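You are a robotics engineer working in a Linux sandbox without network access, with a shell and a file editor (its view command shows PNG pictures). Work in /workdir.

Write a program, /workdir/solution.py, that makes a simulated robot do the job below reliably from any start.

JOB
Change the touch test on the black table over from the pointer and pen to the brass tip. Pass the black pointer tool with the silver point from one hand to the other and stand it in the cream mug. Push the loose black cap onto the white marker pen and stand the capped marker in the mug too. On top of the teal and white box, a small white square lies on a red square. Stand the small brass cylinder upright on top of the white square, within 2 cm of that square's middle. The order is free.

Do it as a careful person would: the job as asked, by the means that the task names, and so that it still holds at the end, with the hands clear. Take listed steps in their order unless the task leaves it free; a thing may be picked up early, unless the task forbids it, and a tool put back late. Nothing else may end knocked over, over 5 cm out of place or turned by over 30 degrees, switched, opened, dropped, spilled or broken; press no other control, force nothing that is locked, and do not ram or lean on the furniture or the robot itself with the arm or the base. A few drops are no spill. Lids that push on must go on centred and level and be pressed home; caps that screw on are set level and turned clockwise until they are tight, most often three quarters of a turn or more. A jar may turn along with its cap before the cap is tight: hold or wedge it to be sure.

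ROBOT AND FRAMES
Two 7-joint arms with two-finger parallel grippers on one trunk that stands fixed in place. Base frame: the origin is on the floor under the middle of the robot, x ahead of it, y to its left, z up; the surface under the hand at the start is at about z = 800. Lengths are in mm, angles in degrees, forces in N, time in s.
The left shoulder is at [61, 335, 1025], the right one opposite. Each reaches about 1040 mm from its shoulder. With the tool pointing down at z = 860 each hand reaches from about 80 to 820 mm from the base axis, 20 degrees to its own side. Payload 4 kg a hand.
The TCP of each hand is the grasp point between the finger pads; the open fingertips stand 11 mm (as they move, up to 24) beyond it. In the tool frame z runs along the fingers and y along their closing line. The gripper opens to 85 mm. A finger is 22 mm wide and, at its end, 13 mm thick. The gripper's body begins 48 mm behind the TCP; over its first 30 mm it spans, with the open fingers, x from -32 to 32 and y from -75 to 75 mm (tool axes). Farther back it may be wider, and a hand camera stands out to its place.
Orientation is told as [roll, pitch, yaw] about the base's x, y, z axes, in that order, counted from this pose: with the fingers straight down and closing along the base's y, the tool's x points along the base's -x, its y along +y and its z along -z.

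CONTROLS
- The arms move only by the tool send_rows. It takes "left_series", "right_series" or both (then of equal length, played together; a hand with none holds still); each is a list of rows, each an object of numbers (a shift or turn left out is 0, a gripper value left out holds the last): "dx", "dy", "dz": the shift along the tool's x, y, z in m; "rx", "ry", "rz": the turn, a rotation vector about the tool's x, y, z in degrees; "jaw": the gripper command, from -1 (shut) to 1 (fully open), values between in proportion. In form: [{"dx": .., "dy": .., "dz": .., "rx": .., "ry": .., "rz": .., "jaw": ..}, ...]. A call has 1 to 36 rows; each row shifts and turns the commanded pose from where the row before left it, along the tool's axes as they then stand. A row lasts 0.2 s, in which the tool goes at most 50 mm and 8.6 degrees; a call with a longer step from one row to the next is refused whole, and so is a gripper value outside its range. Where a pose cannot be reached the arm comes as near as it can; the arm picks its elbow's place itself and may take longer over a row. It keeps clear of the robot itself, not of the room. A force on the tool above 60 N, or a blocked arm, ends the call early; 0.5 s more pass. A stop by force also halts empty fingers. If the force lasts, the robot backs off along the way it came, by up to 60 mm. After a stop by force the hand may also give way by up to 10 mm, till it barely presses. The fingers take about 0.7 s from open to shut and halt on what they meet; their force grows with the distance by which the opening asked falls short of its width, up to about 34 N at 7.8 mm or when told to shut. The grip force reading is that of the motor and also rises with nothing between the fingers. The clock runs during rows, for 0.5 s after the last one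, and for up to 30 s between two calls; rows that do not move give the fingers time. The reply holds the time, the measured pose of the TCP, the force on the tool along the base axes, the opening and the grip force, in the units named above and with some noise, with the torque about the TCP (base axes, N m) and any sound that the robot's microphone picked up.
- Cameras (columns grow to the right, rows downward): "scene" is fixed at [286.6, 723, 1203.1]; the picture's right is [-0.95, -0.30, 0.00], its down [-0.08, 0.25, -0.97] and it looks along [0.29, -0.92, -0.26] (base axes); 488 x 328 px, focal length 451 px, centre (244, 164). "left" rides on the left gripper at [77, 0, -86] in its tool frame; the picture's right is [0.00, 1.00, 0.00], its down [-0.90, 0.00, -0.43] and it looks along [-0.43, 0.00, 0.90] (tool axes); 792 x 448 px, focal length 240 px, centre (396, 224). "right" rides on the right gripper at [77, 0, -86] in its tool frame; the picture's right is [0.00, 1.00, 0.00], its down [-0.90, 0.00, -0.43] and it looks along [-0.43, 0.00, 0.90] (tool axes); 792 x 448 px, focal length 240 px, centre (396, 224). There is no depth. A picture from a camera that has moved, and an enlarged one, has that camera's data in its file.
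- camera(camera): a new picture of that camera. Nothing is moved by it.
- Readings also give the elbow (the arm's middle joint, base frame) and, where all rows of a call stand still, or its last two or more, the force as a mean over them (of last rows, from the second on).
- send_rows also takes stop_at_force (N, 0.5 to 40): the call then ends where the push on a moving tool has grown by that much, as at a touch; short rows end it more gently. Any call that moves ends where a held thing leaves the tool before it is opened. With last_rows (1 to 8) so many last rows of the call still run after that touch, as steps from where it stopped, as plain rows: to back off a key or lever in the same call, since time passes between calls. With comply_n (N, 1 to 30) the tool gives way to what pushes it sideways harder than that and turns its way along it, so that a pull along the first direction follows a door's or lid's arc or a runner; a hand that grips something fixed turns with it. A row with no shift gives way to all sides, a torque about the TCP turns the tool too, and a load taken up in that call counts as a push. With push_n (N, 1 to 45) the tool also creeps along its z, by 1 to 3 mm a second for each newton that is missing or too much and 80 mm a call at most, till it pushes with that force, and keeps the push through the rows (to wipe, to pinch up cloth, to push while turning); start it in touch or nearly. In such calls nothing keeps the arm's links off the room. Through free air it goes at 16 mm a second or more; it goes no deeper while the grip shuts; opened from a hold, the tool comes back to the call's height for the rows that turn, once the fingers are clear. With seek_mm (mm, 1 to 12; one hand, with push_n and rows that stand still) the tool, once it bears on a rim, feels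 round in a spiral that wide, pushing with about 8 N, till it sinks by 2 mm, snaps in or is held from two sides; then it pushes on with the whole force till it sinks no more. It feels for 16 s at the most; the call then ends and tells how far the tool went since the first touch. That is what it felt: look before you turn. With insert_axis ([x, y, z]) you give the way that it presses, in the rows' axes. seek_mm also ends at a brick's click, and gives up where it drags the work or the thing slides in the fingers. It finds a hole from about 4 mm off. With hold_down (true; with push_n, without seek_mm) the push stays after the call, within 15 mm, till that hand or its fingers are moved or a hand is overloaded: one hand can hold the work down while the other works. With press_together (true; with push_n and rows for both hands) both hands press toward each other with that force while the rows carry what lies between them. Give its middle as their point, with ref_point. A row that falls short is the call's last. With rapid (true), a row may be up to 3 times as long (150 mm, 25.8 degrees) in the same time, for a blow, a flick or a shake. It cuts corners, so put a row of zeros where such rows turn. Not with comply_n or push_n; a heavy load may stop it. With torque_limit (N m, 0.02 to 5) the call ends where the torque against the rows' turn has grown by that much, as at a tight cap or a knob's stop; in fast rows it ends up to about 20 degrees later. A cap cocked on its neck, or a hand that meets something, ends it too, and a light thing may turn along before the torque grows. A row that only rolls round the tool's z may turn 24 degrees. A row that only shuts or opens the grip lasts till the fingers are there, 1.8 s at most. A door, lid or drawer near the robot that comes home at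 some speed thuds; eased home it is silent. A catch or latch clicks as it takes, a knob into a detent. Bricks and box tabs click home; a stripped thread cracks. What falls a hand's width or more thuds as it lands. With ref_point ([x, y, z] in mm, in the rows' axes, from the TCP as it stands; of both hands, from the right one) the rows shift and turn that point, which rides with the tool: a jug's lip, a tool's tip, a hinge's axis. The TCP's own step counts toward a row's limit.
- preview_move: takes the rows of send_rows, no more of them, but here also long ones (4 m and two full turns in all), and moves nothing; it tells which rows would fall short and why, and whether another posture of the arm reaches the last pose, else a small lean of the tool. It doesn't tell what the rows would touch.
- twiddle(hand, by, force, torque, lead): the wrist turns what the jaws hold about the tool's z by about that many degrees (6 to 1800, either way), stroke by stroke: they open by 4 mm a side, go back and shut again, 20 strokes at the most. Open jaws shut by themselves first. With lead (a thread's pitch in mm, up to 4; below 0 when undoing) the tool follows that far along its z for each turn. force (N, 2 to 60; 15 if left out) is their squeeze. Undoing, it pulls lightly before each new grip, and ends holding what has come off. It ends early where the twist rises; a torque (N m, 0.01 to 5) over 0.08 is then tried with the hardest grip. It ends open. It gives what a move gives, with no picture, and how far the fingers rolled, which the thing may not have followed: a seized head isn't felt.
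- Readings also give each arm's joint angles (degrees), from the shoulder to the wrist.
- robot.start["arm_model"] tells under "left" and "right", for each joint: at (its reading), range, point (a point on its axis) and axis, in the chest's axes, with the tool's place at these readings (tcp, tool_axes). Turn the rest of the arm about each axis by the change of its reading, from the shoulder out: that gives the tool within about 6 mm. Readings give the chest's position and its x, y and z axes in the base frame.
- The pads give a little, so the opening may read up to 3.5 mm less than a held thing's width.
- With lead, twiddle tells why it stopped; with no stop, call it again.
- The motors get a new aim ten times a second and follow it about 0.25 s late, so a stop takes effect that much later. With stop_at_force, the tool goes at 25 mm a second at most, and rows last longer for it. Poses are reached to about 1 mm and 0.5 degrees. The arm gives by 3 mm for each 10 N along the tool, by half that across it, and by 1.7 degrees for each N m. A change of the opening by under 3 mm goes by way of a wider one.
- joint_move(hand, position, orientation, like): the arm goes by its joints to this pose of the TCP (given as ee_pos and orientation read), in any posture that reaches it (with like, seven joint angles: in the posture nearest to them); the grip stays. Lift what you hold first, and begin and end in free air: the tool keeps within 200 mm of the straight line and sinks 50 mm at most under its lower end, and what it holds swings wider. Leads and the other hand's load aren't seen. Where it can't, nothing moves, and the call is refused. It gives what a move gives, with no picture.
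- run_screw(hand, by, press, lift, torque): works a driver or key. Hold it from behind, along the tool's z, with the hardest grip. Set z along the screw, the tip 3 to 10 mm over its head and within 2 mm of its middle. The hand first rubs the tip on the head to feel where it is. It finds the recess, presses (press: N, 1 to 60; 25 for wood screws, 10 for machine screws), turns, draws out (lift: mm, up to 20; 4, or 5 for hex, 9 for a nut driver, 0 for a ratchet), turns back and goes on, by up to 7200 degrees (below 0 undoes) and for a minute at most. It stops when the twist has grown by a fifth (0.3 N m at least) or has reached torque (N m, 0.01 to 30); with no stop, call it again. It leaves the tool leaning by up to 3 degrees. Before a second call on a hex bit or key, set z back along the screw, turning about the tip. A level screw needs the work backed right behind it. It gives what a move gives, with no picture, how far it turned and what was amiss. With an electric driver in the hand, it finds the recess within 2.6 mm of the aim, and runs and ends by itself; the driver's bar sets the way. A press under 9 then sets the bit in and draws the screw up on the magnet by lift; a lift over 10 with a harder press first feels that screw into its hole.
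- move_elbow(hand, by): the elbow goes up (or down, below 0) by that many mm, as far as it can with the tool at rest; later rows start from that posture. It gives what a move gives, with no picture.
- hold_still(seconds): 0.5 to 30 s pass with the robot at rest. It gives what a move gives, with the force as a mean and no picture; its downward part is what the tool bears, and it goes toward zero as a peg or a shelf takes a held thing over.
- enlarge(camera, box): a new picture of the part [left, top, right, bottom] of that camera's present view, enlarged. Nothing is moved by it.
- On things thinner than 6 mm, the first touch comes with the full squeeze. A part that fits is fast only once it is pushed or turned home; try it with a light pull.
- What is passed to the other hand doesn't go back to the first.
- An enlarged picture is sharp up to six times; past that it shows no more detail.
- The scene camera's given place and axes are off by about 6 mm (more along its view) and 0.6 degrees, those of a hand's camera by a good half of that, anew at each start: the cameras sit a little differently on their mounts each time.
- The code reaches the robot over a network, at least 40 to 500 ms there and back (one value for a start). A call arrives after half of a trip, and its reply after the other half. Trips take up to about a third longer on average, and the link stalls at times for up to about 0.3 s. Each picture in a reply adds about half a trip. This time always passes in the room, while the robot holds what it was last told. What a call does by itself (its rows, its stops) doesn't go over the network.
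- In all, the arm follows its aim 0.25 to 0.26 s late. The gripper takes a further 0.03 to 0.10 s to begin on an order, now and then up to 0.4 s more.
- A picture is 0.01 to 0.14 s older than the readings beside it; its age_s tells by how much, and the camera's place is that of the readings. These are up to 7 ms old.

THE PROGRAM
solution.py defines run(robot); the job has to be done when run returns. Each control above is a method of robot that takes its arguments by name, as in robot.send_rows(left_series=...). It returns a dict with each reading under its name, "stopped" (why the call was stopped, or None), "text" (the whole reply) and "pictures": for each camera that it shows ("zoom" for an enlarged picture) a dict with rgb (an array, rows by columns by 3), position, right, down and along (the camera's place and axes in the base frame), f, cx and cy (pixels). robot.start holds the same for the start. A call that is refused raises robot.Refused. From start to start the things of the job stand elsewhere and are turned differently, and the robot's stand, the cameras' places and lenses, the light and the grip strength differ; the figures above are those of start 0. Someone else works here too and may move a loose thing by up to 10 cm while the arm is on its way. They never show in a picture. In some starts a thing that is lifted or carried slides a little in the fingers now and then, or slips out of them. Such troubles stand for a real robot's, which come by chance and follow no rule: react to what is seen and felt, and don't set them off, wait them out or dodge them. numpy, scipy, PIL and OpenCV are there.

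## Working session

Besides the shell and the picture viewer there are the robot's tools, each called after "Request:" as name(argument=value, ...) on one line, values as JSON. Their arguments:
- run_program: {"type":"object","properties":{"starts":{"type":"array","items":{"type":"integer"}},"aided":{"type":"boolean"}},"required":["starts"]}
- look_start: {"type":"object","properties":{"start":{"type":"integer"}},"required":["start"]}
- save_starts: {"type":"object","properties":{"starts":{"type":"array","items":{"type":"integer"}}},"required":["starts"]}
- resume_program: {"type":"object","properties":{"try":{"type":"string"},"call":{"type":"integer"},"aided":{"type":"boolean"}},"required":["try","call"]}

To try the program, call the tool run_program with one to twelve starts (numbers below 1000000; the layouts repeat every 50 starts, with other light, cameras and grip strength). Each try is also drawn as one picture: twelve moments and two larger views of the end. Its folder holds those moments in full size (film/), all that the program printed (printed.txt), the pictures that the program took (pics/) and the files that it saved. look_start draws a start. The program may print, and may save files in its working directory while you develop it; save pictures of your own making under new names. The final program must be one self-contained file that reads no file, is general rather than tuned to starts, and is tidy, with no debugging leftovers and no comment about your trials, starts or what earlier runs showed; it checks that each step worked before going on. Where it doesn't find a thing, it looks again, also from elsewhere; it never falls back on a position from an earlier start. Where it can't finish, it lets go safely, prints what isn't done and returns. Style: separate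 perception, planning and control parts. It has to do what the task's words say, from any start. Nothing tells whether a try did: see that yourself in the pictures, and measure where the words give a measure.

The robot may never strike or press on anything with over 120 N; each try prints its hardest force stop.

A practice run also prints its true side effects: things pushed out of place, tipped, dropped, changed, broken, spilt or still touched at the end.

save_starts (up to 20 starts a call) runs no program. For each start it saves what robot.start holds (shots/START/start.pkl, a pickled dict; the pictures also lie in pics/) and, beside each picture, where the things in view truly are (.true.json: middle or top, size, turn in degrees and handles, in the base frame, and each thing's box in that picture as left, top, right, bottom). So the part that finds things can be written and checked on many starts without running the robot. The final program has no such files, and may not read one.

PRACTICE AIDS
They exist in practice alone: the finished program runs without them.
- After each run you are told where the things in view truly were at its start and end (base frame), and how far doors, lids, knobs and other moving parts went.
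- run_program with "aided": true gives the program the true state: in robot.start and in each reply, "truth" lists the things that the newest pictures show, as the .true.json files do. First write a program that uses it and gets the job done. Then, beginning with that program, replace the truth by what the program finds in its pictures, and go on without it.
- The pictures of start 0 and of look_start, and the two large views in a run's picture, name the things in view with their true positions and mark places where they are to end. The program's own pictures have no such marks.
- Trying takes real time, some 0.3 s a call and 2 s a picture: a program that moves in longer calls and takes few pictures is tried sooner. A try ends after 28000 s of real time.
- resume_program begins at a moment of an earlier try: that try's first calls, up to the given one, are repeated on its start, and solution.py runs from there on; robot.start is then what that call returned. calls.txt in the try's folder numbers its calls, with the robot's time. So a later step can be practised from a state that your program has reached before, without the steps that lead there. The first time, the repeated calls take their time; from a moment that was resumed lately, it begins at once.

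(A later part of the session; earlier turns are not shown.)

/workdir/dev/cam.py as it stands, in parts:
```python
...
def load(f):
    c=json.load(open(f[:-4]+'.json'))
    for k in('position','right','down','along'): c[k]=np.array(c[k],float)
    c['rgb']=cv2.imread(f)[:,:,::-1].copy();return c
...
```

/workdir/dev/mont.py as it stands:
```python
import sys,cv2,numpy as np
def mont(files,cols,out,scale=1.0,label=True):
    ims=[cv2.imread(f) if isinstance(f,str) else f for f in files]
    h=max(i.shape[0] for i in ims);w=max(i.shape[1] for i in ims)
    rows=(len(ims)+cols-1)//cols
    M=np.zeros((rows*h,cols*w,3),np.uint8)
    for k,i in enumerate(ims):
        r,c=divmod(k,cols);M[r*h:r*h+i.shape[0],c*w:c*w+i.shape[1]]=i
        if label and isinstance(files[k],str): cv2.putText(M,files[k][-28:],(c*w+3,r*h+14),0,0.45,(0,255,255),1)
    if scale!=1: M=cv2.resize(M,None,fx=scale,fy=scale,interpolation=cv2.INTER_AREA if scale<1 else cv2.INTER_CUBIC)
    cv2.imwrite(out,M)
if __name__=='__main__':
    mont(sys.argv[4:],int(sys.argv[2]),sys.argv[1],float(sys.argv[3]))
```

Request:
run_program(starts=[0,1,3,5,7,11,13,15,17,19,23,29], aided=true)

```text
start 0: the program ran to its end; ended at 14 s after 13 calls; force stops 0; side effects: none; picture: runs/006_start0/film.png
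truly, at the start (base frame, mm): black pointer tool middle [770.0, -274.0, 811.0], turned -89.0 degrees; mug middle [674.0, -322.0, 847.0], turned -173.0 degrees; white marker pen middle [622.0, -136.0, 808.0], turned -2.0 degrees; brass test cylinder middle [556.0, 130.0, 820.0], turned 112.0 degrees; white square middle [690.0, 190.0, 894.0], turned 0.0 degrees; black marker cap middle [499.0, -180.0, 821.0], turned 0.0 degrees; red test square middle [690.0, 190.0, 886.0], turned 0.0 degrees; lamp head middle [698.0, 285.0, 1375.0], turned to 0.0 degrees (shut -25.0, open 25.0); teal and white box middle [703.0, 217.0, 840.0], turned -1.0 degrees; lower lamp arm middle [648.0, 513.0, 1084.0], turned to 0.0 degrees (shut -20.0, open 20.0)
truly, at the end (base frame, mm): black pointer tool middle [770.0, -274.0, 811.0], turned -89.0 degrees; mug middle [674.0, -322.0, 847.0], turned -173.0 degrees; white marker pen middle [622.0, -136.0, 808.0], turned -2.0 degrees; brass test cylinder middle [556.0, 130.0, 820.0], turned 112.0 degrees; white square middle [690.0, 190.0, 894.0], turned 0.0 degrees; red test square middle [690.0, 190.0, 886.0], turned 0.0 degrees; black marker cap middle [499.0, -180.0, 821.0], turned 0.0 degrees; teal and white box middle [703.0, 217.0, 840.0], turned -1.0 degrees; camera lead middle [878.0, 189.0, 1028.0]; white nylon spacer middle [949.0, -150.0, 801.0], turned 0.0 degrees; lamp head middle [698.0, 285.0, 1375.0], turned to 0.0 degrees (shut -25.0, open 25.0)
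truly, parts that move: lamp head turns from -25 (shut) to 25 (open) degrees: 0 at the start, 0 to 0 on the way, 0 at the end; lower lamp arm turns from -20 (shut) to 20 (open) degrees: 0 at the start, 0 to 0 on the way, 0 at the end; lamp swivel foot turns from -60 (shut) to 60 (open) degrees: 0 at the start, 0 to 0 on the way, 0 at the end
left [380, 170, 1040] [-1.1 -0.5 -0.1] [11.3, 8.6, -17.4, 98.9, 2.4, 72.9, 60.6] []
right [380, -200, 1040] [ 0.3  0.1 -0.4] [-25.8, 12.9, -57.7, 99.7, 11.3, 73.8, 55.6] []
left [360, 110, 1040] [0.2 0.6 0. ] [2.8, -6.0, -36.7, 117.7, 6.8, 43.6, -44.2] []
right [360, -220, 1040] [-0.9 -0.4  0.4] [-47.0, -25.1, -45.7, 123.8, -28.4, 51.8, 13.7] []
left [600, 40, 1020] [ 0.5 -1.8 -1.1] [8.5, 25.2, -30.6, 94.0, 32.9, 32.7, -45.8] []
right [620, -230, 1020] [ 0.  -0.5 -0.7] [-130.9, -25.7, -120.4, 101.7, -49.7, 38.1, 34.1] []

start 1: the program ran to its end; ended at 13 s after 13 calls; force stops 0; side effects: none; picture: runs/006_start1/film.png
truly, at the start (base frame, mm): black pointer tool middle [943.0, 80.0, 811.0], turned 108.0 degrees; mug middle [581.0, -302.0, 847.0], turned -143.0 degrees; white marker pen middle [622.0, -86.0, 808.0], turned -2.0 degrees; brass test cylinder middle [780.0, -66.0, 820.0], turned -16.0 degrees; white square middle [690.0, 240.0, 894.0], turned 0.0 degrees; black marker cap middle [499.0, -130.0, 821.0], turned 0.0 degrees; red test square middle [690.0, 240.0, 886.0], turned 0.0 degrees; teal and white box middle [703.0, 267.0, 840.0], turned -1.0 degrees; lamp head middle [698.0, 335.0, 1375.0], turned to 0.0 degrees (shut -25.0, open 25.0)
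truly, at the end (base frame, mm): black pointer tool middle [943.0, 80.0, 811.0], turned 108.0 degrees; mug middle [581.0, -302.0, 847.0], turned -143.0 degrees; white marker pen middle [622.0, -86.0, 808.0], turned -2.0 degrees; brass test cylinder middle [780.0, -66.0, 820.0], turned -16.0 degrees; white square middle [690.0, 240.0, 894.0], turned 0.0 degrees; black marker cap middle [499.0, -130.0, 821.0], turned 0.0 degrees; red test square middle [690.0, 240.0, 886.0], turned 0.0 degrees; teal and white box middle [703.0, 267.0, 840.0], turned -1.0 degrees; camera lead middle [878.0, 239.0, 1028.0]; white nylon spacer middle [949.0, -100.0, 801.0], turned 0.0 degrees
truly, parts that move: lamp head turns from -25 (shut) to 25 (open) degrees: 0 at the start, 0 to 0 on the way, 0 at the end
left [380, 170, 1040] [ 0.  -1.1  0. ] [9.2, 8.9, -20.3, 98.6, 3.3, 73.1, 59.9] []
right [380, -200, 1040] [0.2 0.3 0.2] [-17.9, 10.1, -46.8, 100.0, 7.9, 73.1, 59.1] []
left [360, 110, 1040] [0.2 0.2 1.3] [0.0, -6.1, -39.1, 117.2, 6.1, 44.1, -43.1] []
right [360, -220, 1040] [ 0.5  0.  -0.6] [-37.4, -21.1, -42.2, 124.0, -21.4, 48.2, 5.1] []
left [600, 40, 1020] [ 0.4  1.  -1.5] [7.0, 25.4, -32.4, 94.4, 34.6, 32.6, -47.1] []
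right [620, -230, 1020] [ 1.2  1.  -1.3] [-23.8, 23.1, -46.3, 101.7, 38.8, 31.4, -43.1] []

start 3: the program ran to its end; ended at 13 s after 13 calls; force stops 0; side effects: none; picture: runs/006_start3/film.png
truly, at the start (base frame, mm): black pointer tool middle [868.0, -35.0, 811.0], turned 28.0 degrees; mug middle [643.0, -187.0, 847.0], turned 88.0 degrees; white marker pen middle [572.0, -86.0, 808.0], turned -2.0 degrees; brass test cylinder middle [505.0, -74.0, 820.0], turned 128.0 degrees; white square middle [640.0, 240.0, 894.0], turned 0.0 degrees; red test square middle [640.0, 240.0, 886.0], turned 0.0 degrees; black marker cap middle [449.0, -130.0, 821.0], turned 0.0 degrees; teal and white box middle [653.0, 267.0, 840.0], turned -1.0 degrees; lamp head middle [648.0, 335.0, 1375.0], turned to 0.0 degrees (shut -25.0, open 25.0); camera lead middle [828.0, 239.0, 1028.0]
truly, at the end (base frame, mm): black pointer tool middle [868.0, -35.0, 811.0], turned 28.0 degrees; mug middle [643.0, -187.0, 847.0], turned 88.0 degrees; white marker pen middle [572.0, -86.0, 808.0], turned -2.0 degrees; brass test cylinder middle [505.0, -74.0, 820.0], turned 128.0 degrees; white square middle [640.0, 240.0, 894.0], turned 0.0 degrees; red test square middle [640.0, 240.0, 886.0], turned 0.0 degrees; black marker cap middle [449.0, -130.0, 821.0], turned 0.0 degrees; teal and white box middle [653.0, 267.0, 840.0], turned -1.0 degrees; camera lead middle [828.0, 239.0, 1028.0]; white nylon spacer middle [899.0, -100.0, 801.0], turned 0.0 degrees; big black cable coil middle [987.0, -208.0, 856.0], turned 0.0 degrees
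truly, parts that move: lamp head turns from -25 (shut) to 25 (open) degrees: 0 at the start, 0 to 0 on the way, 0 at the end; lamp swivel foot turns from -60 (shut) to 60 (open) degrees: 0 at the start, 0 to 0 on the way, 0 at the end
left [380, 170, 1040] [-1.3  0.8 -0.2] [18.7, 8.0, -8.8, 99.1, 1.4, 73.0, 62.0] []
right [380, -200, 1040] [ 0.6  0.  -0.2] [-19.0, 10.6, -48.2, 99.8, 8.3, 73.4, 58.9] []
left [360, 110, 1040] [-0.1 -0.1  0.9] [15.3, -5.5, -25.8, 117.8, 9.1, 44.1, -46.7] []
right [360, -220, 1040] [-0.1 -0.2  0. ] [-37.6, -21.2, -42.2, 123.9, -21.6, 48.5, 5.3] []
left [600, 40, 1020] [ 0.9 -1.  -1.7] [12.9, 24.1, -23.8, 94.3, 27.1, 31.0, -41.4] []
right [620, -230, 1020] [ 2.   0.  -0.6] [-24.4, 23.4, -47.3, 101.6, 40.0, 31.8, -43.8] []

start 5: the program ran to its end; ended at 11 s after 13 calls; force stops 0; side effects: none; picture: runs/006_start5/film.png
truly, at the start (base frame, mm): black pointer tool middle [506.0, -45.0, 811.0], turned 74.0 degrees; mug middle [582.0, -223.0, 847.0], turned -94.0 degrees; white marker pen middle [572.0, -36.0, 808.0], turned -2.0 degrees; brass test cylinder middle [639.0, 58.0, 820.0], turned 85.0 degrees; white square middle [640.0, 290.0, 894.0], turned 0.0 degrees; black marker cap middle [449.0, -80.0, 821.0], turned 0.0 degrees; lamp head middle [648.0, 385.0, 1375.0], turned to 0.0 degrees (shut -25.0, open 25.0)
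truly, at the end (base frame, mm): black pointer tool middle [506.0, -45.0, 811.0], turned 74.0 degrees; mug middle [582.0, -223.0, 847.0], turned -94.0 degrees; white marker pen middle [572.0, -36.0, 808.0], turned -2.0 degrees; brass test cylinder middle [639.0, 58.0, 820.0], turned 85.0 degrees; white square middle [640.0, 290.0, 894.0], turned 0.0 degrees; black marker cap middle [449.0, -80.0, 821.0], turned 0.0 degrees; red test square middle [640.0, 290.0, 886.0], turned 0.0 degrees; teal and white box middle [653.0, 317.0, 840.0], turned -1.0 degrees; camera lead middle [828.0, 289.0, 1028.0]; white nylon spacer middle [899.0, -50.0, 801.0], turned 0.0 degrees; big black cable coil middle [987.0, -158.0, 856.0], turned 0.0 degrees
truly, parts that move: lamp head turns from -25 (shut) to 25 (open) degrees: 0 at the start, 0 to 0 on the way, 0 at the end
left [380, 170, 1040] [-0.9 -1.1 -1.3] [31.0, 7.7, 5.1, 99.6, -0.7, 72.7, 64.4] []
right [380, -200, 1040] [ 1.  -1.6  1.6] [-10.2, 8.7, -36.7, 99.8, 5.6, 73.3, 62.1] []
left [360, 110, 1040] [ 0.9 -0.1 -0.7] [26.8, -5.1, -15.8, 118.1, 11.6, 44.2, -49.5] []
right [360, -220, 1040] [ 0.2 -0.2  0.4] [-26.6, -18.3, -36.7, 123.9, -14.3, 46.4, -3.5] []
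left [600, 40, 1020] [ 2.2 -1.4  1.7] [19.2, 22.9, -14.6, 93.8, 18.2, 30.3, -33.9] []
right [620, -230, 1020] [ 2.  -0.7 -1.4] [-16.4, 20.3, -34.7, 102.1, 28.3, 28.2, -34.2] []

start 7: the program ran to its end; ended at 10 s after 13 calls; force stops 0; side effects: none; picture: runs/006_start7/film.png
truly, at the start (base frame, mm): black pointer tool middle [741.0, -47.0, 811.0], turned 8.0 degrees; mug middle [661.0, -174.0, 847.0], turned -1.0 degrees; white marker pen middle [572.0, -136.0, 808.0], turned -2.0 degrees; brass test cylinder middle [449.0, 126.0, 820.0], turned -136.0 degrees; white square middle [640.0, 190.0, 894.0], turned 0.0 degrees; red test square middle [640.0, 190.0, 886.0], turned 0.0 degrees; lamp head middle [648.0, 285.0, 1375.0], turned to 0.0 degrees (shut -25.0, open 25.0); teal and white box middle [653.0, 217.0, 840.0], turned -1.0 degrees; black marker cap middle [449.0, -180.0, 821.0], turned 0.0 degrees; lower lamp arm middle [598.0, 513.0, 1084.0], turned to 0.0 degrees (shut -20.0, open 20.0); camera lead middle [828.0, 189.0, 1028.0]; lamp swivel foot middle [658.0, 428.0, 890.0], turned to 0.0 degrees (shut -60.0, open 60.0)
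truly, at the end (base frame, mm): black pointer tool middle [741.0, -47.0, 811.0], turned 8.0 degrees; mug middle [661.0, -174.0, 847.0], turned -1.0 degrees; white marker pen middle [572.0, -136.0, 808.0], turned -2.0 degrees; brass test cylinder middle [449.0, 126.0, 820.0], turned -136.0 degrees; white square middle [640.0, 190.0, 894.0], turned 0.0 degrees; red test square middle [640.0, 190.0, 886.0], turned 0.0 degrees; teal and white box middle [653.0, 217.0, 840.0], turned -1.0 degrees; black marker cap middle [449.0, -180.0, 821.0], turned 0.0 degrees; camera lead middle [828.0, 189.0, 1028.0]; white nylon spacer middle [899.0, -150.0, 801.0], turned 0.0 degrees; lamp swivel foot middle [658.0, 428.0, 890.0], turned to 0.0 degrees (shut -60.0, open 60.0); lamp head middle [648.0, 285.0, 1375.0], turned to 0.0 degrees (shut -25.0, open 25.0); big black cable coil middle [987.0, -258.0, 856.0], turned 0.0 degrees
truly, parts that move: lamp head turns from -25 (shut) to 25 (open) degrees: 0 at the start, 0 to 0 on the way, 0 at the end; lower lamp arm turns from -20 (shut) to 20 (open) degrees: 0 at the start, 0 to 0 on the way, 0 at the end; lamp swivel foot turns from -60 (shut) to 60 (open) degrees: 0 at the start, 0 to 0 on the way, 0 at the end
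left [380, 170, 1040] [-1.1 -0.9  0.1] [8.1, 8.9, -21.3, 98.7, 3.1, 73.1, 60.2] []
right [380, -200, 1040] [ 0.6 -1.2 -0.4] [26.6, 6.1, 5.5, 101.2, -0.6, 72.8, 69.1] []
left [360, 110, 1040] [ 0.4 -0.4  0.8] [3.1, -5.8, -36.7, 117.3, 7.1, 44.1, -44.6] []
right [360, -220, 1040] [-0.1 -0.3 -0.4] [18.2, -14.0, -6.1, 124.9, 6.5, 44.8, -28.1] []
left [600, 40, 1020] [1.6 0.  2.4] [5.4, 25.8, -34.9, 93.8, 36.0, 33.6, -47.9] []
right [620, -230, 1020] [ 1.2 -1.  -1.5] [9.6, 16.5, -0.1, 103.4, -0.8, 25.1, -8.9] []

start 11: the program ran to its end; ended at 11 s after 13 calls; force stops 0; side effects: none; picture: runs/006_start11/film.png
truly, at the start (base frame, mm): black pointer tool middle [559.0, -100.0, 811.0], turned 108.0 degrees; mug middle [716.0, -131.0, 847.0], turned -108.0 degrees; white marker pen middle [622.0, -136.0, 808.0], turned -2.0 degrees; brass test cylinder middle [771.0, -32.0, 820.0], turned 96.0 degrees; white square middle [690.0, 190.0, 894.0], turned 0.0 degrees; black marker cap middle [499.0, -180.0, 821.0], turned 0.0 degrees; lamp head middle [698.0, 285.0, 1375.0], turned to 0.0 degrees (shut -25.0, open 25.0)
truly, at the end (base frame, mm): black pointer tool middle [559.0, -100.0, 811.0], turned 108.0 degrees; mug middle [716.0, -131.0, 847.0], turned -108.0 degrees; white marker pen middle [622.0, -136.0, 808.0], turned -2.0 degrees; brass test cylinder middle [771.0, -32.0, 820.0], turned 96.0 degrees; white square middle [690.0, 190.0, 894.0], turned 0.0 degrees; red test square middle [690.0, 190.0, 886.0], turned 0.0 degrees; black marker cap middle [499.0, -180.0, 821.0], turned 0.0 degrees; teal and white box middle [703.0, 217.0, 840.0], turned -1.0 degrees; camera lead middle [878.0, 189.0, 1028.0]; white nylon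 spacer middle [949.0, -150.0, 801.0], turned 0.0 degrees; lamp swivel foot middle [708.0, 428.0, 890.0], turned to 0.0 degrees (shut -60.0, open 60.0); lamp head middle [698.0, 285.0, 1375.0], turned to 0.0 degrees (shut -25.0, open 25.0)
truly, parts that move: lamp head turns from -25 (shut) to 25 (open) degrees: 0 at the start, 0 to 0 on the way, 0 at the end; lower lamp arm turns from -20 (shut) to 20 (open) degrees: 0 at the start, 0 to 0 on the way, 0 at the end; lamp swivel foot turns from -60 (shut) to 60 (open) degrees: 0 at the start, 0 to 0 on the way, 0 at the end
left [380, 170, 1040] [-1.   1.1  0. ] [33.1, 7.5, 7.8, 99.7, -1.1, 72.9, 64.9] []
right [380, -200, 1040] [-0.4 -0.2  2. ] [26.2, 6.0, 4.7, 100.9, -0.4, 73.2, 68.5] []
left [360, 110, 1040] [0.4 0.2 1.1] [29.2, -5.4, -13.6, 118.2, 11.9, 44.3, -49.9] []
right [360, -220, 1040] [-0.7 -0.3  0.8] [14.8, -14.1, -8.7, 124.6, 5.0, 45.1, -26.5] []
left [600, 40, 1020] [-0.6  1.9 -0.6] [19.5, 22.5, -13.7, 94.9, 17.4, 29.4, -33.3] []
right [620, -230, 1020] [-0.6 -1.1  1.7] [7.7, 16.2, -2.8, 103.0, 2.0, 25.9, -11.5] []

start 13: the program ran to its end; ended at 12 s after 13 calls; force stops 0; side effects: none; picture: runs/006_start13/film.png
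truly, at the start (base frame, mm): black pointer tool middle [919.0, 24.0, 811.0], turned -33.0 degrees; mug middle [780.0, -278.0, 847.0], turned 144.0 degrees; white marker pen middle [622.0, -86.0, 808.0], turned -2.0 degrees; brass test cylinder middle [828.0, -87.0, 820.0], turned 123.0 degrees; white square middle [690.0, 240.0, 894.0], turned 0.0 degrees; black marker cap middle [499.0, -130.0, 821.0], turned 0.0 degrees; lamp head middle [698.0, 335.0, 1375.0], turned to 0.0 degrees (shut -25.0, open 25.0)
truly, at the end (base frame, mm): black pointer tool middle [919.0, 24.0, 811.0], turned -33.0 degrees; mug middle [780.0, -278.0, 847.0], turned 144.0 degrees; white marker pen middle [622.0, -86.0, 808.0], turned -2.0 degrees; brass test cylinder middle [828.0, -87.0, 820.0], turned 123.0 degrees; white square middle [690.0, 240.0, 894.0], turned 0.0 degrees; black marker cap middle [499.0, -130.0, 821.0], turned 0.0 degrees; red test square middle [690.0, 240.0, 886.0], turned 0.0 degrees; teal and white box middle [703.0, 267.0, 840.0], turned -1.0 degrees; camera lead middle [878.0, 239.0, 1028.0]; white nylon spacer middle [949.0, -100.0, 801.0], turned 0.0 degrees
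truly, parts that move: lamp head turns from -25 (shut) to 25 (open) degrees: 0 at the start, 0 to 0 on the way, 0 at the end
left [380, 170, 1040] [0.  0.4 0.5] [28.1, 7.8, 2.3, 99.1, -0.5, 73.2, 64.1] []
right [380, -200, 1040] [ 0.5 -0.1  0.7] [-24.6, 12.1, -55.6, 99.6, 10.4, 73.7, 56.7] []
left [360, 110, 1040] [ 0.2 -0.4  0.2] [24.4, -5.2, -18.1, 117.9, 11.3, 44.4, -49.6] []
right [360, -220, 1040] [ 0.2 -0.5  0.2] [-45.0, -24.0, -45.0, 123.8, -27.0, 50.8, 11.9] []
left [600, 40, 1020] [-0.3  1.6  0.2] [17.0, 22.7, -17.0, 94.8, 19.9, 29.6, -35.3] []
right [620, -230, 1020] [-1.1 -0.9  0.3] [-131.9, -24.3, -122.9, 102.5, -47.9, 35.9, 33.1] []

start 15: the program ran to its end; ended at 11 s after 13 calls; force stops 0; side effects: none; picture: runs/006_start15/film.png
truly, at the start (base frame, mm): black pointer tool middle [474.0, -90.0, 811.0], turned 57.0 degrees; mug middle [641.0, -336.0, 847.0], turned 70.0 degrees; white marker pen middle [572.0, -136.0, 808.0], turned -2.0 degrees; brass test cylinder middle [676.0, -162.0, 820.0], turned -157.0 degrees; white square middle [640.0, 190.0, 894.0], turned 0.0 degrees; lamp head middle [648.0, 285.0, 1375.0], turned to 0.0 degrees (shut -25.0, open 25.0); red test square middle [640.0, 190.0, 886.0], turned 0.0 degrees; black marker cap middle [449.0, -180.0, 821.0], turned 0.0 degrees; teal and white box middle [653.0, 217.0, 840.0], turned -1.0 degrees; camera lead middle [828.0, 189.0, 1028.0]
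truly, at the end (base frame, mm): black pointer tool middle [474.0, -90.0, 811.0], turned 57.0 degrees; mug middle [641.0, -336.0, 847.0], turned 70.0 degrees; white marker pen middle [572.0, -136.0, 808.0], turned -2.0 degrees; brass test cylinder middle [676.0, -162.0, 820.0], turned -157.0 degrees; white square middle [640.0, 190.0, 894.0], turned 0.0 degrees; red test square middle [640.0, 190.0, 886.0], turned 0.0 degrees; teal and white box middle [653.0, 217.0, 840.0], turned -1.0 degrees; black marker cap middle [449.0, -180.0, 821.0], turned 0.0 degrees; camera lead middle [828.0, 189.0, 1028.0]; white nylon spacer middle [899.0, -150.0, 801.0], turned 0.0 degrees; lamp head middle [648.0, 285.0, 1375.0], turned to 0.0 degrees (shut -25.0, open 25.0); big black cable coil middle [987.0, -258.0, 856.0], turned 0.0 degrees
truly, parts that move: lamp head turns from -25 (shut) to 25 (open) degrees: 0 at the start, 0 to 0 on the way, 0 at the end; lamp swivel foot turns from -60 (shut) to 60 (open) degrees: 0 at the start, 0 to 0 on the way, 0 at the end; lower lamp arm turns from -20 (shut) to 20 (open) degrees: 0 at the start, 0 to 0 on the way, 0 at the end
left [380, 170, 1040] [ 0.2 -0.3 -0.2] [32.4, 7.8, 6.8, 99.3, -0.9, 73.1, 64.5] []
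right [380, -200, 1040] [ 0.   0.  -0.5] [87.2, 15.7, 82.8, 102.8, -16.1, 75.9, 89.3] []
left [360, 110, 1040] [-0.4  0.1  0.7] [28.6, -5.4, -14.2, 118.2, 11.7, 44.4, -49.7] []
right [360, -220, 1040] [-0.6  0.5 -0.1] [57.2, -16.2, 22.3, 125.6, 21.7, 48.2, -45.8] []
left [600, 40, 1020] [ 0.  -0.3 -0.3] [19.2, 22.7, -14.7, 94.5, 18.9, 29.9, -34.9] []
right [620, -230, 1020] [-0.7 -0.7 -1.3] [33.4, 17.4, 30.4, 104.1, -22.9, 27.6, 10.2] []

start 17: the program ran to its end; ended at 11 s after 13 calls; force stops 0; side effects: none; picture: runs/006_start17/film.png
truly, at the start (base frame, mm): black pointer tool middle [775.0, 33.0, 811.0], turned 175.0 degrees; mug middle [705.0, -129.0, 847.0], turned -92.0 degrees; white marker pen middle [572.0, -86.0, 808.0], turned -2.0 degrees; brass test cylinder middle [614.0, -91.0, 820.0], turned -25.0 degrees; white square middle [640.0, 240.0, 894.0], turned 0.0 degrees; red test square middle [640.0, 240.0, 886.0], turned 0.0 degrees; teal and white box middle [653.0, 267.0, 840.0], turned -1.0 degrees; lamp head middle [648.0, 335.0, 1375.0], turned to 0.0 degrees (shut -25.0, open 25.0); black marker cap middle [449.0, -130.0, 821.0], turned 0.0 degrees; lower lamp arm middle [598.0, 563.0, 1084.0], turned to 0.0 degrees (shut -20.0, open 20.0); camera lead middle [828.0, 239.0, 1028.0]; lamp swivel foot middle [658.0, 478.0, 890.0], turned to 0.0 degrees (shut -60.0, open 60.0)
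truly, at the end (base frame, mm): black pointer tool middle [775.0, 33.0, 811.0], turned 175.0 degrees; mug middle [705.0, -129.0, 847.0], turned -92.0 degrees; white marker pen middle [572.0, -86.0, 808.0], turned -2.0 degrees; brass test cylinder middle [614.0, -91.0, 820.0], turned -25.0 degrees; white square middle [640.0, 240.0, 894.0], turned 0.0 degrees; red test square middle [640.0, 240.0, 886.0], turned 0.0 degrees; black marker cap middle [449.0, -130.0, 821.0], turned 0.0 degrees; teal and white box middle [653.0, 267.0, 840.0], turned -1.0 degrees; camera lead middle [828.0, 239.0, 1028.0]; white nylon spacer middle [899.0, -100.0, 801.0], turned 0.0 degrees; big black cable coil middle [987.0, -208.0, 856.0], turned 0.0 degrees
truly, parts that move: lamp head turns from -25 (shut) to 25 (open) degrees: 0 at the start, 0 to 0 on the way, 0 at the end; lower lamp arm turns from -20 (shut) to 20 (open) degrees: 0 at the start, 0 to 0 on the way, 0 at the end; lamp swivel foot turns from -60 (shut) to 60 (open) degrees: 0 at the start, 0 to 0 on the way, 0 at the end
left [380, 170, 1040] [-0.6 -0.5 -0.3] [-14.0, 12.6, -49.1, 98.2, 9.7, 73.5, 52.9] []
right [380, -200, 1040] [-0.3 -0.5 -0.3] [24.7, 6.1, 3.3, 101.3, -0.4, 72.7, 68.6] []
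left [360, 110, 1040] [ 0.  -1.  -0.5] [-21.3, -8.7, -56.4, 117.4, -0.5, 43.1, -36.2] []
right [360, -220, 1040] [ 0.2 -1.6  0.2] [13.4, -14.1, -9.5, 124.8, 4.5, 44.7, -25.9] []
left [600, 40, 1020] [0.8 0.3 3.1] [-1.8, 28.9, -47.0, 93.7, 46.7, 37.5, -56.1] []
right [620, -230, 1020] [ 2.4 -2.5 -0.1] [6.4, 16.8, -4.2, 102.5, 2.8, 26.1, -12.0] []

start 19: the program ran to its end; ended at 11 s after 13 calls; force stops 0; side effects: none; picture: runs/006_start19/film.png
truly, at the start (base frame, mm): black pointer tool middle [697.0, -6.0, 811.0], turned -175.0 degrees; mug middle [732.0, -305.0, 847.0], turned -28.0 degrees; white marker pen middle [572.0, -136.0, 808.0], turned -2.0 degrees; brass test cylinder middle [369.0, 44.0, 820.0], turned 5.0 degrees; white square middle [640.0, 190.0, 894.0], turned 0.0 degrees; red test square middle [640.0, 190.0, 886.0], turned 0.0 degrees; teal and white box middle [653.0, 217.0, 840.0], turned -1.0 degrees; black marker cap middle [449.0, -180.0, 821.0], turned 0.0 degrees; lamp head middle [648.0, 285.0, 1375.0], turned to 0.0 degrees (shut -25.0, open 25.0); camera lead middle [828.0, 189.0, 1028.0]; lower lamp arm middle [598.0, 513.0, 1084.0], turned to 0.0 degrees (shut -20.0, open 20.0); lamp swivel foot middle [658.0, 428.0, 890.0], turned to 0.0 degrees (shut -60.0, open 60.0)
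truly, at the end (base frame, mm): black pointer tool middle [697.0, -6.0, 811.0], turned -175.0 degrees; mug middle [732.0, -305.0, 847.0], turned -28.0 degrees; white marker pen middle [572.0, -136.0, 808.0], turned -2.0 degrees; brass test cylinder middle [369.0, 44.0, 820.0], turned 5.0 degrees; white square middle [640.0, 190.0, 894.0], turned 0.0 degrees; red test square middle [640.0, 190.0, 886.0], turned 0.0 degrees; teal and white box middle [653.0, 217.0, 840.0], turned -1.0 degrees; black marker cap middle [449.0, -180.0, 821.0], turned 0.0 degrees; camera lead middle [828.0, 189.0, 1028.0]; white nylon spacer middle [899.0, -150.0, 801.0], turned 0.0 degrees; lamp head middle [648.0, 285.0, 1375.0], turned to 0.0 degrees (shut -25.0, open 25.0); big black cable coil middle [987.0, -258.0, 856.0], turned 0.0 degrees
truly, parts that move: lamp head turns from -25 (shut) to 25 (open) degrees: 0 at the start, 0 to 0 on the way, 0 at the end; lower lamp arm turns from -20 (shut) to 20 (open) degrees: 0 at the start, 0 to 0 on the way, 0 at the end; lamp swivel foot turns from -60 (shut) to 60 (open) degrees: 0 at the start, 0 to 0 on the way, 0 at the end
left [380, 170, 1040] [ 0.5 -0.1 -0.3] [6.7, 9.2, -23.0, 98.5, 3.7, 73.1, 59.5] []
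right [380, -200, 1040] [0.6 0.9 0.1] [-25.9, 12.7, -57.9, 99.8, 11.2, 73.6, 55.5] []
left [360, 110, 1040] [-1.1 -0.2 -0.4] [-2.8, -6.3, -41.7, 117.6, 5.7, 43.6, -43.1] []
right [360, -220, 1040] [-0.2  0.1 -0.7] [-47.3, -25.0, -46.0, 123.9, -28.6, 51.6, 13.8] []
left [600, 40, 1020] [0.6 0.6 0.7] [4.8, 26.1, -35.9, 93.9, 37.0, 33.9, -48.8] []
right [620, -230, 1020] [ 1.8 -0.3 -1.2] [-131.6, -25.5, -121.4, 101.8, -49.6, 37.3, 34.1] []

start 23: the program ran to its end; ended at 14 s after 13 calls; force stops 0; side effects: none; picture: runs/006_start23/film.png
truly, at the start (base frame, mm): black pointer tool middle [740.0, -9.0, 811.0], turned 27.0 degrees; mug middle [730.0, -209.0, 847.0], turned 20.0 degrees; white marker pen middle [622.0, -136.0, 808.0], turned -2.0 degrees; brass test cylinder middle [454.0, -147.0, 820.0], turned -177.0 degrees; white square middle [690.0, 190.0, 894.0], turned 0.0 degrees; black marker cap middle [499.0, -180.0, 821.0], turned 0.0 degrees; lamp head middle [698.0, 285.0, 1375.0], turned to 0.0 degrees (shut -25.0, open 25.0); red test square middle [690.0, 190.0, 886.0], turned 0.0 degrees
truly, at the end (base frame, mm): black pointer tool middle [740.0, -9.0, 811.0], turned 27.0 degrees; mug middle [730.0, -209.0, 847.0], turned 20.0 degrees; white marker pen middle [622.0, -136.0, 808.0], turned -2.0 degrees; brass test cylinder middle [454.0, -147.0, 820.0], turned -177.0 degrees; white square middle [690.0, 190.0, 894.0], turned 0.0 degrees; red test square middle [690.0, 190.0, 886.0], turned 0.0 degrees; black marker cap middle [499.0, -180.0, 821.0], turned 0.0 degrees; teal and white box middle [703.0, 217.0, 840.0], turned -1.0 degrees; camera lead middle [878.0, 189.0, 1028.0]; white nylon spacer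 middle [949.0, -150.0, 801.0], turned 0.0 degrees; lamp swivel foot middle [708.0, 428.0, 890.0], turned to 0.0 degrees (shut -60.0, open 60.0); lamp head middle [698.0, 285.0, 1375.0], turned to 0.0 degrees (shut -25.0, open 25.0)
truly, parts that move: lamp head turns from -25 (shut) to 25 (open) degrees: 0 at the start, 0 to 0 on the way, 0 at the end; lower lamp arm turns from -20 (shut) to 20 (open) degrees: 0 at the start, 0 to 0 on the way, 0 at the end; lamp swivel foot turns from -60 (shut) to 60 (open) degrees: 0 at the start, 0 to 0 on the way, 0 at the end
left [380, 170, 1040] [ 0.2 -1.3 -0.3] [30.0, 7.9, 4.0, 99.2, -0.6, 73.0, 64.3] []
right [380, -200, 1040] [-0.2 -0.4  0.5] [29.9, 6.0, 8.9, 101.3, -0.8, 72.9, 69.2] []
left [360, 110, 1040] [-0.1 -0.1 -0.1] [25.5, -5.2, -17.0, 118.0, 11.2, 44.3, -49.2] []
right [360, -220, 1040] [-0.2 -0.1  0.2] [21.3, -13.9, -4.3, 124.8, 8.1, 45.2, -30.0] []
left [600, 40, 1020] [-0.1  2.4  1.2] [19.1, 22.3, -13.9, 94.8, 16.8, 29.5, -32.5] []
right [620, -230, 1020] [-0.1 -2.5 -0.3] [11.5, 16.3, 2.4, 103.2, -2.2, 25.8, -7.7] []

start 29: the program ran to its end; ended at 11 s after 13 calls; force stops 0; side effects: none; picture: runs/006_start29/film.png
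truly, at the start (base frame, mm): black pointer tool middle [627.0, -57.0, 811.0], turned 82.0 degrees; mug middle [747.0, -227.0, 847.0], turned -6.0 degrees; white marker pen middle [572.0, -136.0, 808.0], turned -2.0 degrees; brass test cylinder middle [516.0, -176.0, 820.0], turned -26.0 degrees; white square middle [640.0, 190.0, 894.0], turned 0.0 degrees; red test square middle [640.0, 190.0, 886.0], turned 0.0 degrees; teal and white box middle [653.0, 217.0, 840.0], turned -1.0 degrees; lamp head middle [648.0, 285.0, 1375.0], turned to 0.0 degrees (shut -25.0, open 25.0); black marker cap middle [449.0, -180.0, 821.0], turned 0.0 degrees; camera lead middle [828.0, 189.0, 1028.0]; lower lamp arm middle [598.0, 513.0, 1084.0], turned to 0.0 degrees (shut -20.0, open 20.0); lamp swivel foot middle [658.0, 428.0, 890.0], turned to 0.0 degrees (shut -60.0, open 60.0)
truly, at the end (base frame, mm): black pointer tool middle [627.0, -57.0, 811.0], turned 82.0 degrees; mug middle [747.0, -227.0, 847.0], turned -6.0 degrees; white marker pen middle [572.0, -136.0, 808.0], turned -2.0 degrees; brass test cylinder middle [516.0, -176.0, 820.0], turned -26.0 degrees; white square middle [640.0, 190.0, 894.0], turned 0.0 degrees; red test square middle [640.0, 190.0, 886.0], turned 0.0 degrees; teal and white box middle [653.0, 217.0, 840.0], turned -1.0 degrees; black marker cap middle [449.0, -180.0, 821.0], turned 0.0 degrees; camera lead middle [828.0, 189.0, 1028.0]; white nylon spacer middle [899.0, -150.0, 801.0], turned 0.0 degrees; lamp head middle [648.0, 285.0, 1375.0], turned to 0.0 degrees (shut -25.0, open 25.0); big black cable coil middle [987.0, -258.0, 856.0], turned 0.0 degrees
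truly, parts that move: lamp head turns from -25 (shut) to 25 (open) degrees: 0 at the start, 0 to 0 on the way, 0 at the end; lower lamp arm turns from -20 (shut) to 20 (open) degrees: 0 at the start, 0 to 0 on the way, 0 at the end; lamp swivel foot turns from -60 (shut) to 60 (open) degrees: 0 at the start, 0 to 0 on the way, 0 at the end
left [380, 170, 1040] [-0.9  0.4  1.4] [11.8, 8.4, -16.9, 98.8, 2.5, 73.1, 60.9] []
right [380, -200, 1040] [0.4 0.3 0.3] [142.5, -11.6, 113.0, 102.3, 10.9, 73.8, 57.8] []
left [360, 110, 1040] [-0.1  0.1  0.3] [7.5, -5.6, -32.9, 117.4, 8.1, 44.3, -45.7] []
right [360, -220, 1040] [-0.7 -0.6  0.8] [124.2, 33.1, 138.5, 126.1, -36.8, 60.1, 28.3] []
left [600, 40, 1020] [-0.8 -1.3 -0.3] [8.2, 25.1, -31.0, 94.3, 33.2, 32.5, -46.1] []
right [620, -230, 1020] [-0.8  0.6  0.4] [58.7, 27.3, 70.1, 104.8, -54.7, 40.0, 36.8] []
```

```bash
cd /workdir; python3 - <<'E'
import sys,pickle;sys.path.insert(0,'dev')
from mont import mont
S,T=pickle.load(open('runs/006_start17/shots.pkl','rb'))
mont([s[2]['rgb'][:,:,::-1] for s in S[4:]],2,'dev/m1.png')
for n in('big black cable coil','white nylon spacer'):print(T.get(n))
E
```

```text
{'name': 'big black cable coil', 'centre': [987.0, -208.0, 856.0], 'size': [300.0, 239.0, 111.0], 'yaw': 0.0, 'tilt': 0, 'foot_top_z': [800.0, 911.0]}
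{'name': 'white nylon spacer', 'centre': [899.0, -100.0, 801.0], 'size': [8.0, 8.0, 3.0], 'yaw': 0.0, 'tilt': 0, 'foot_top_z': [800.0, 803.0]}
```

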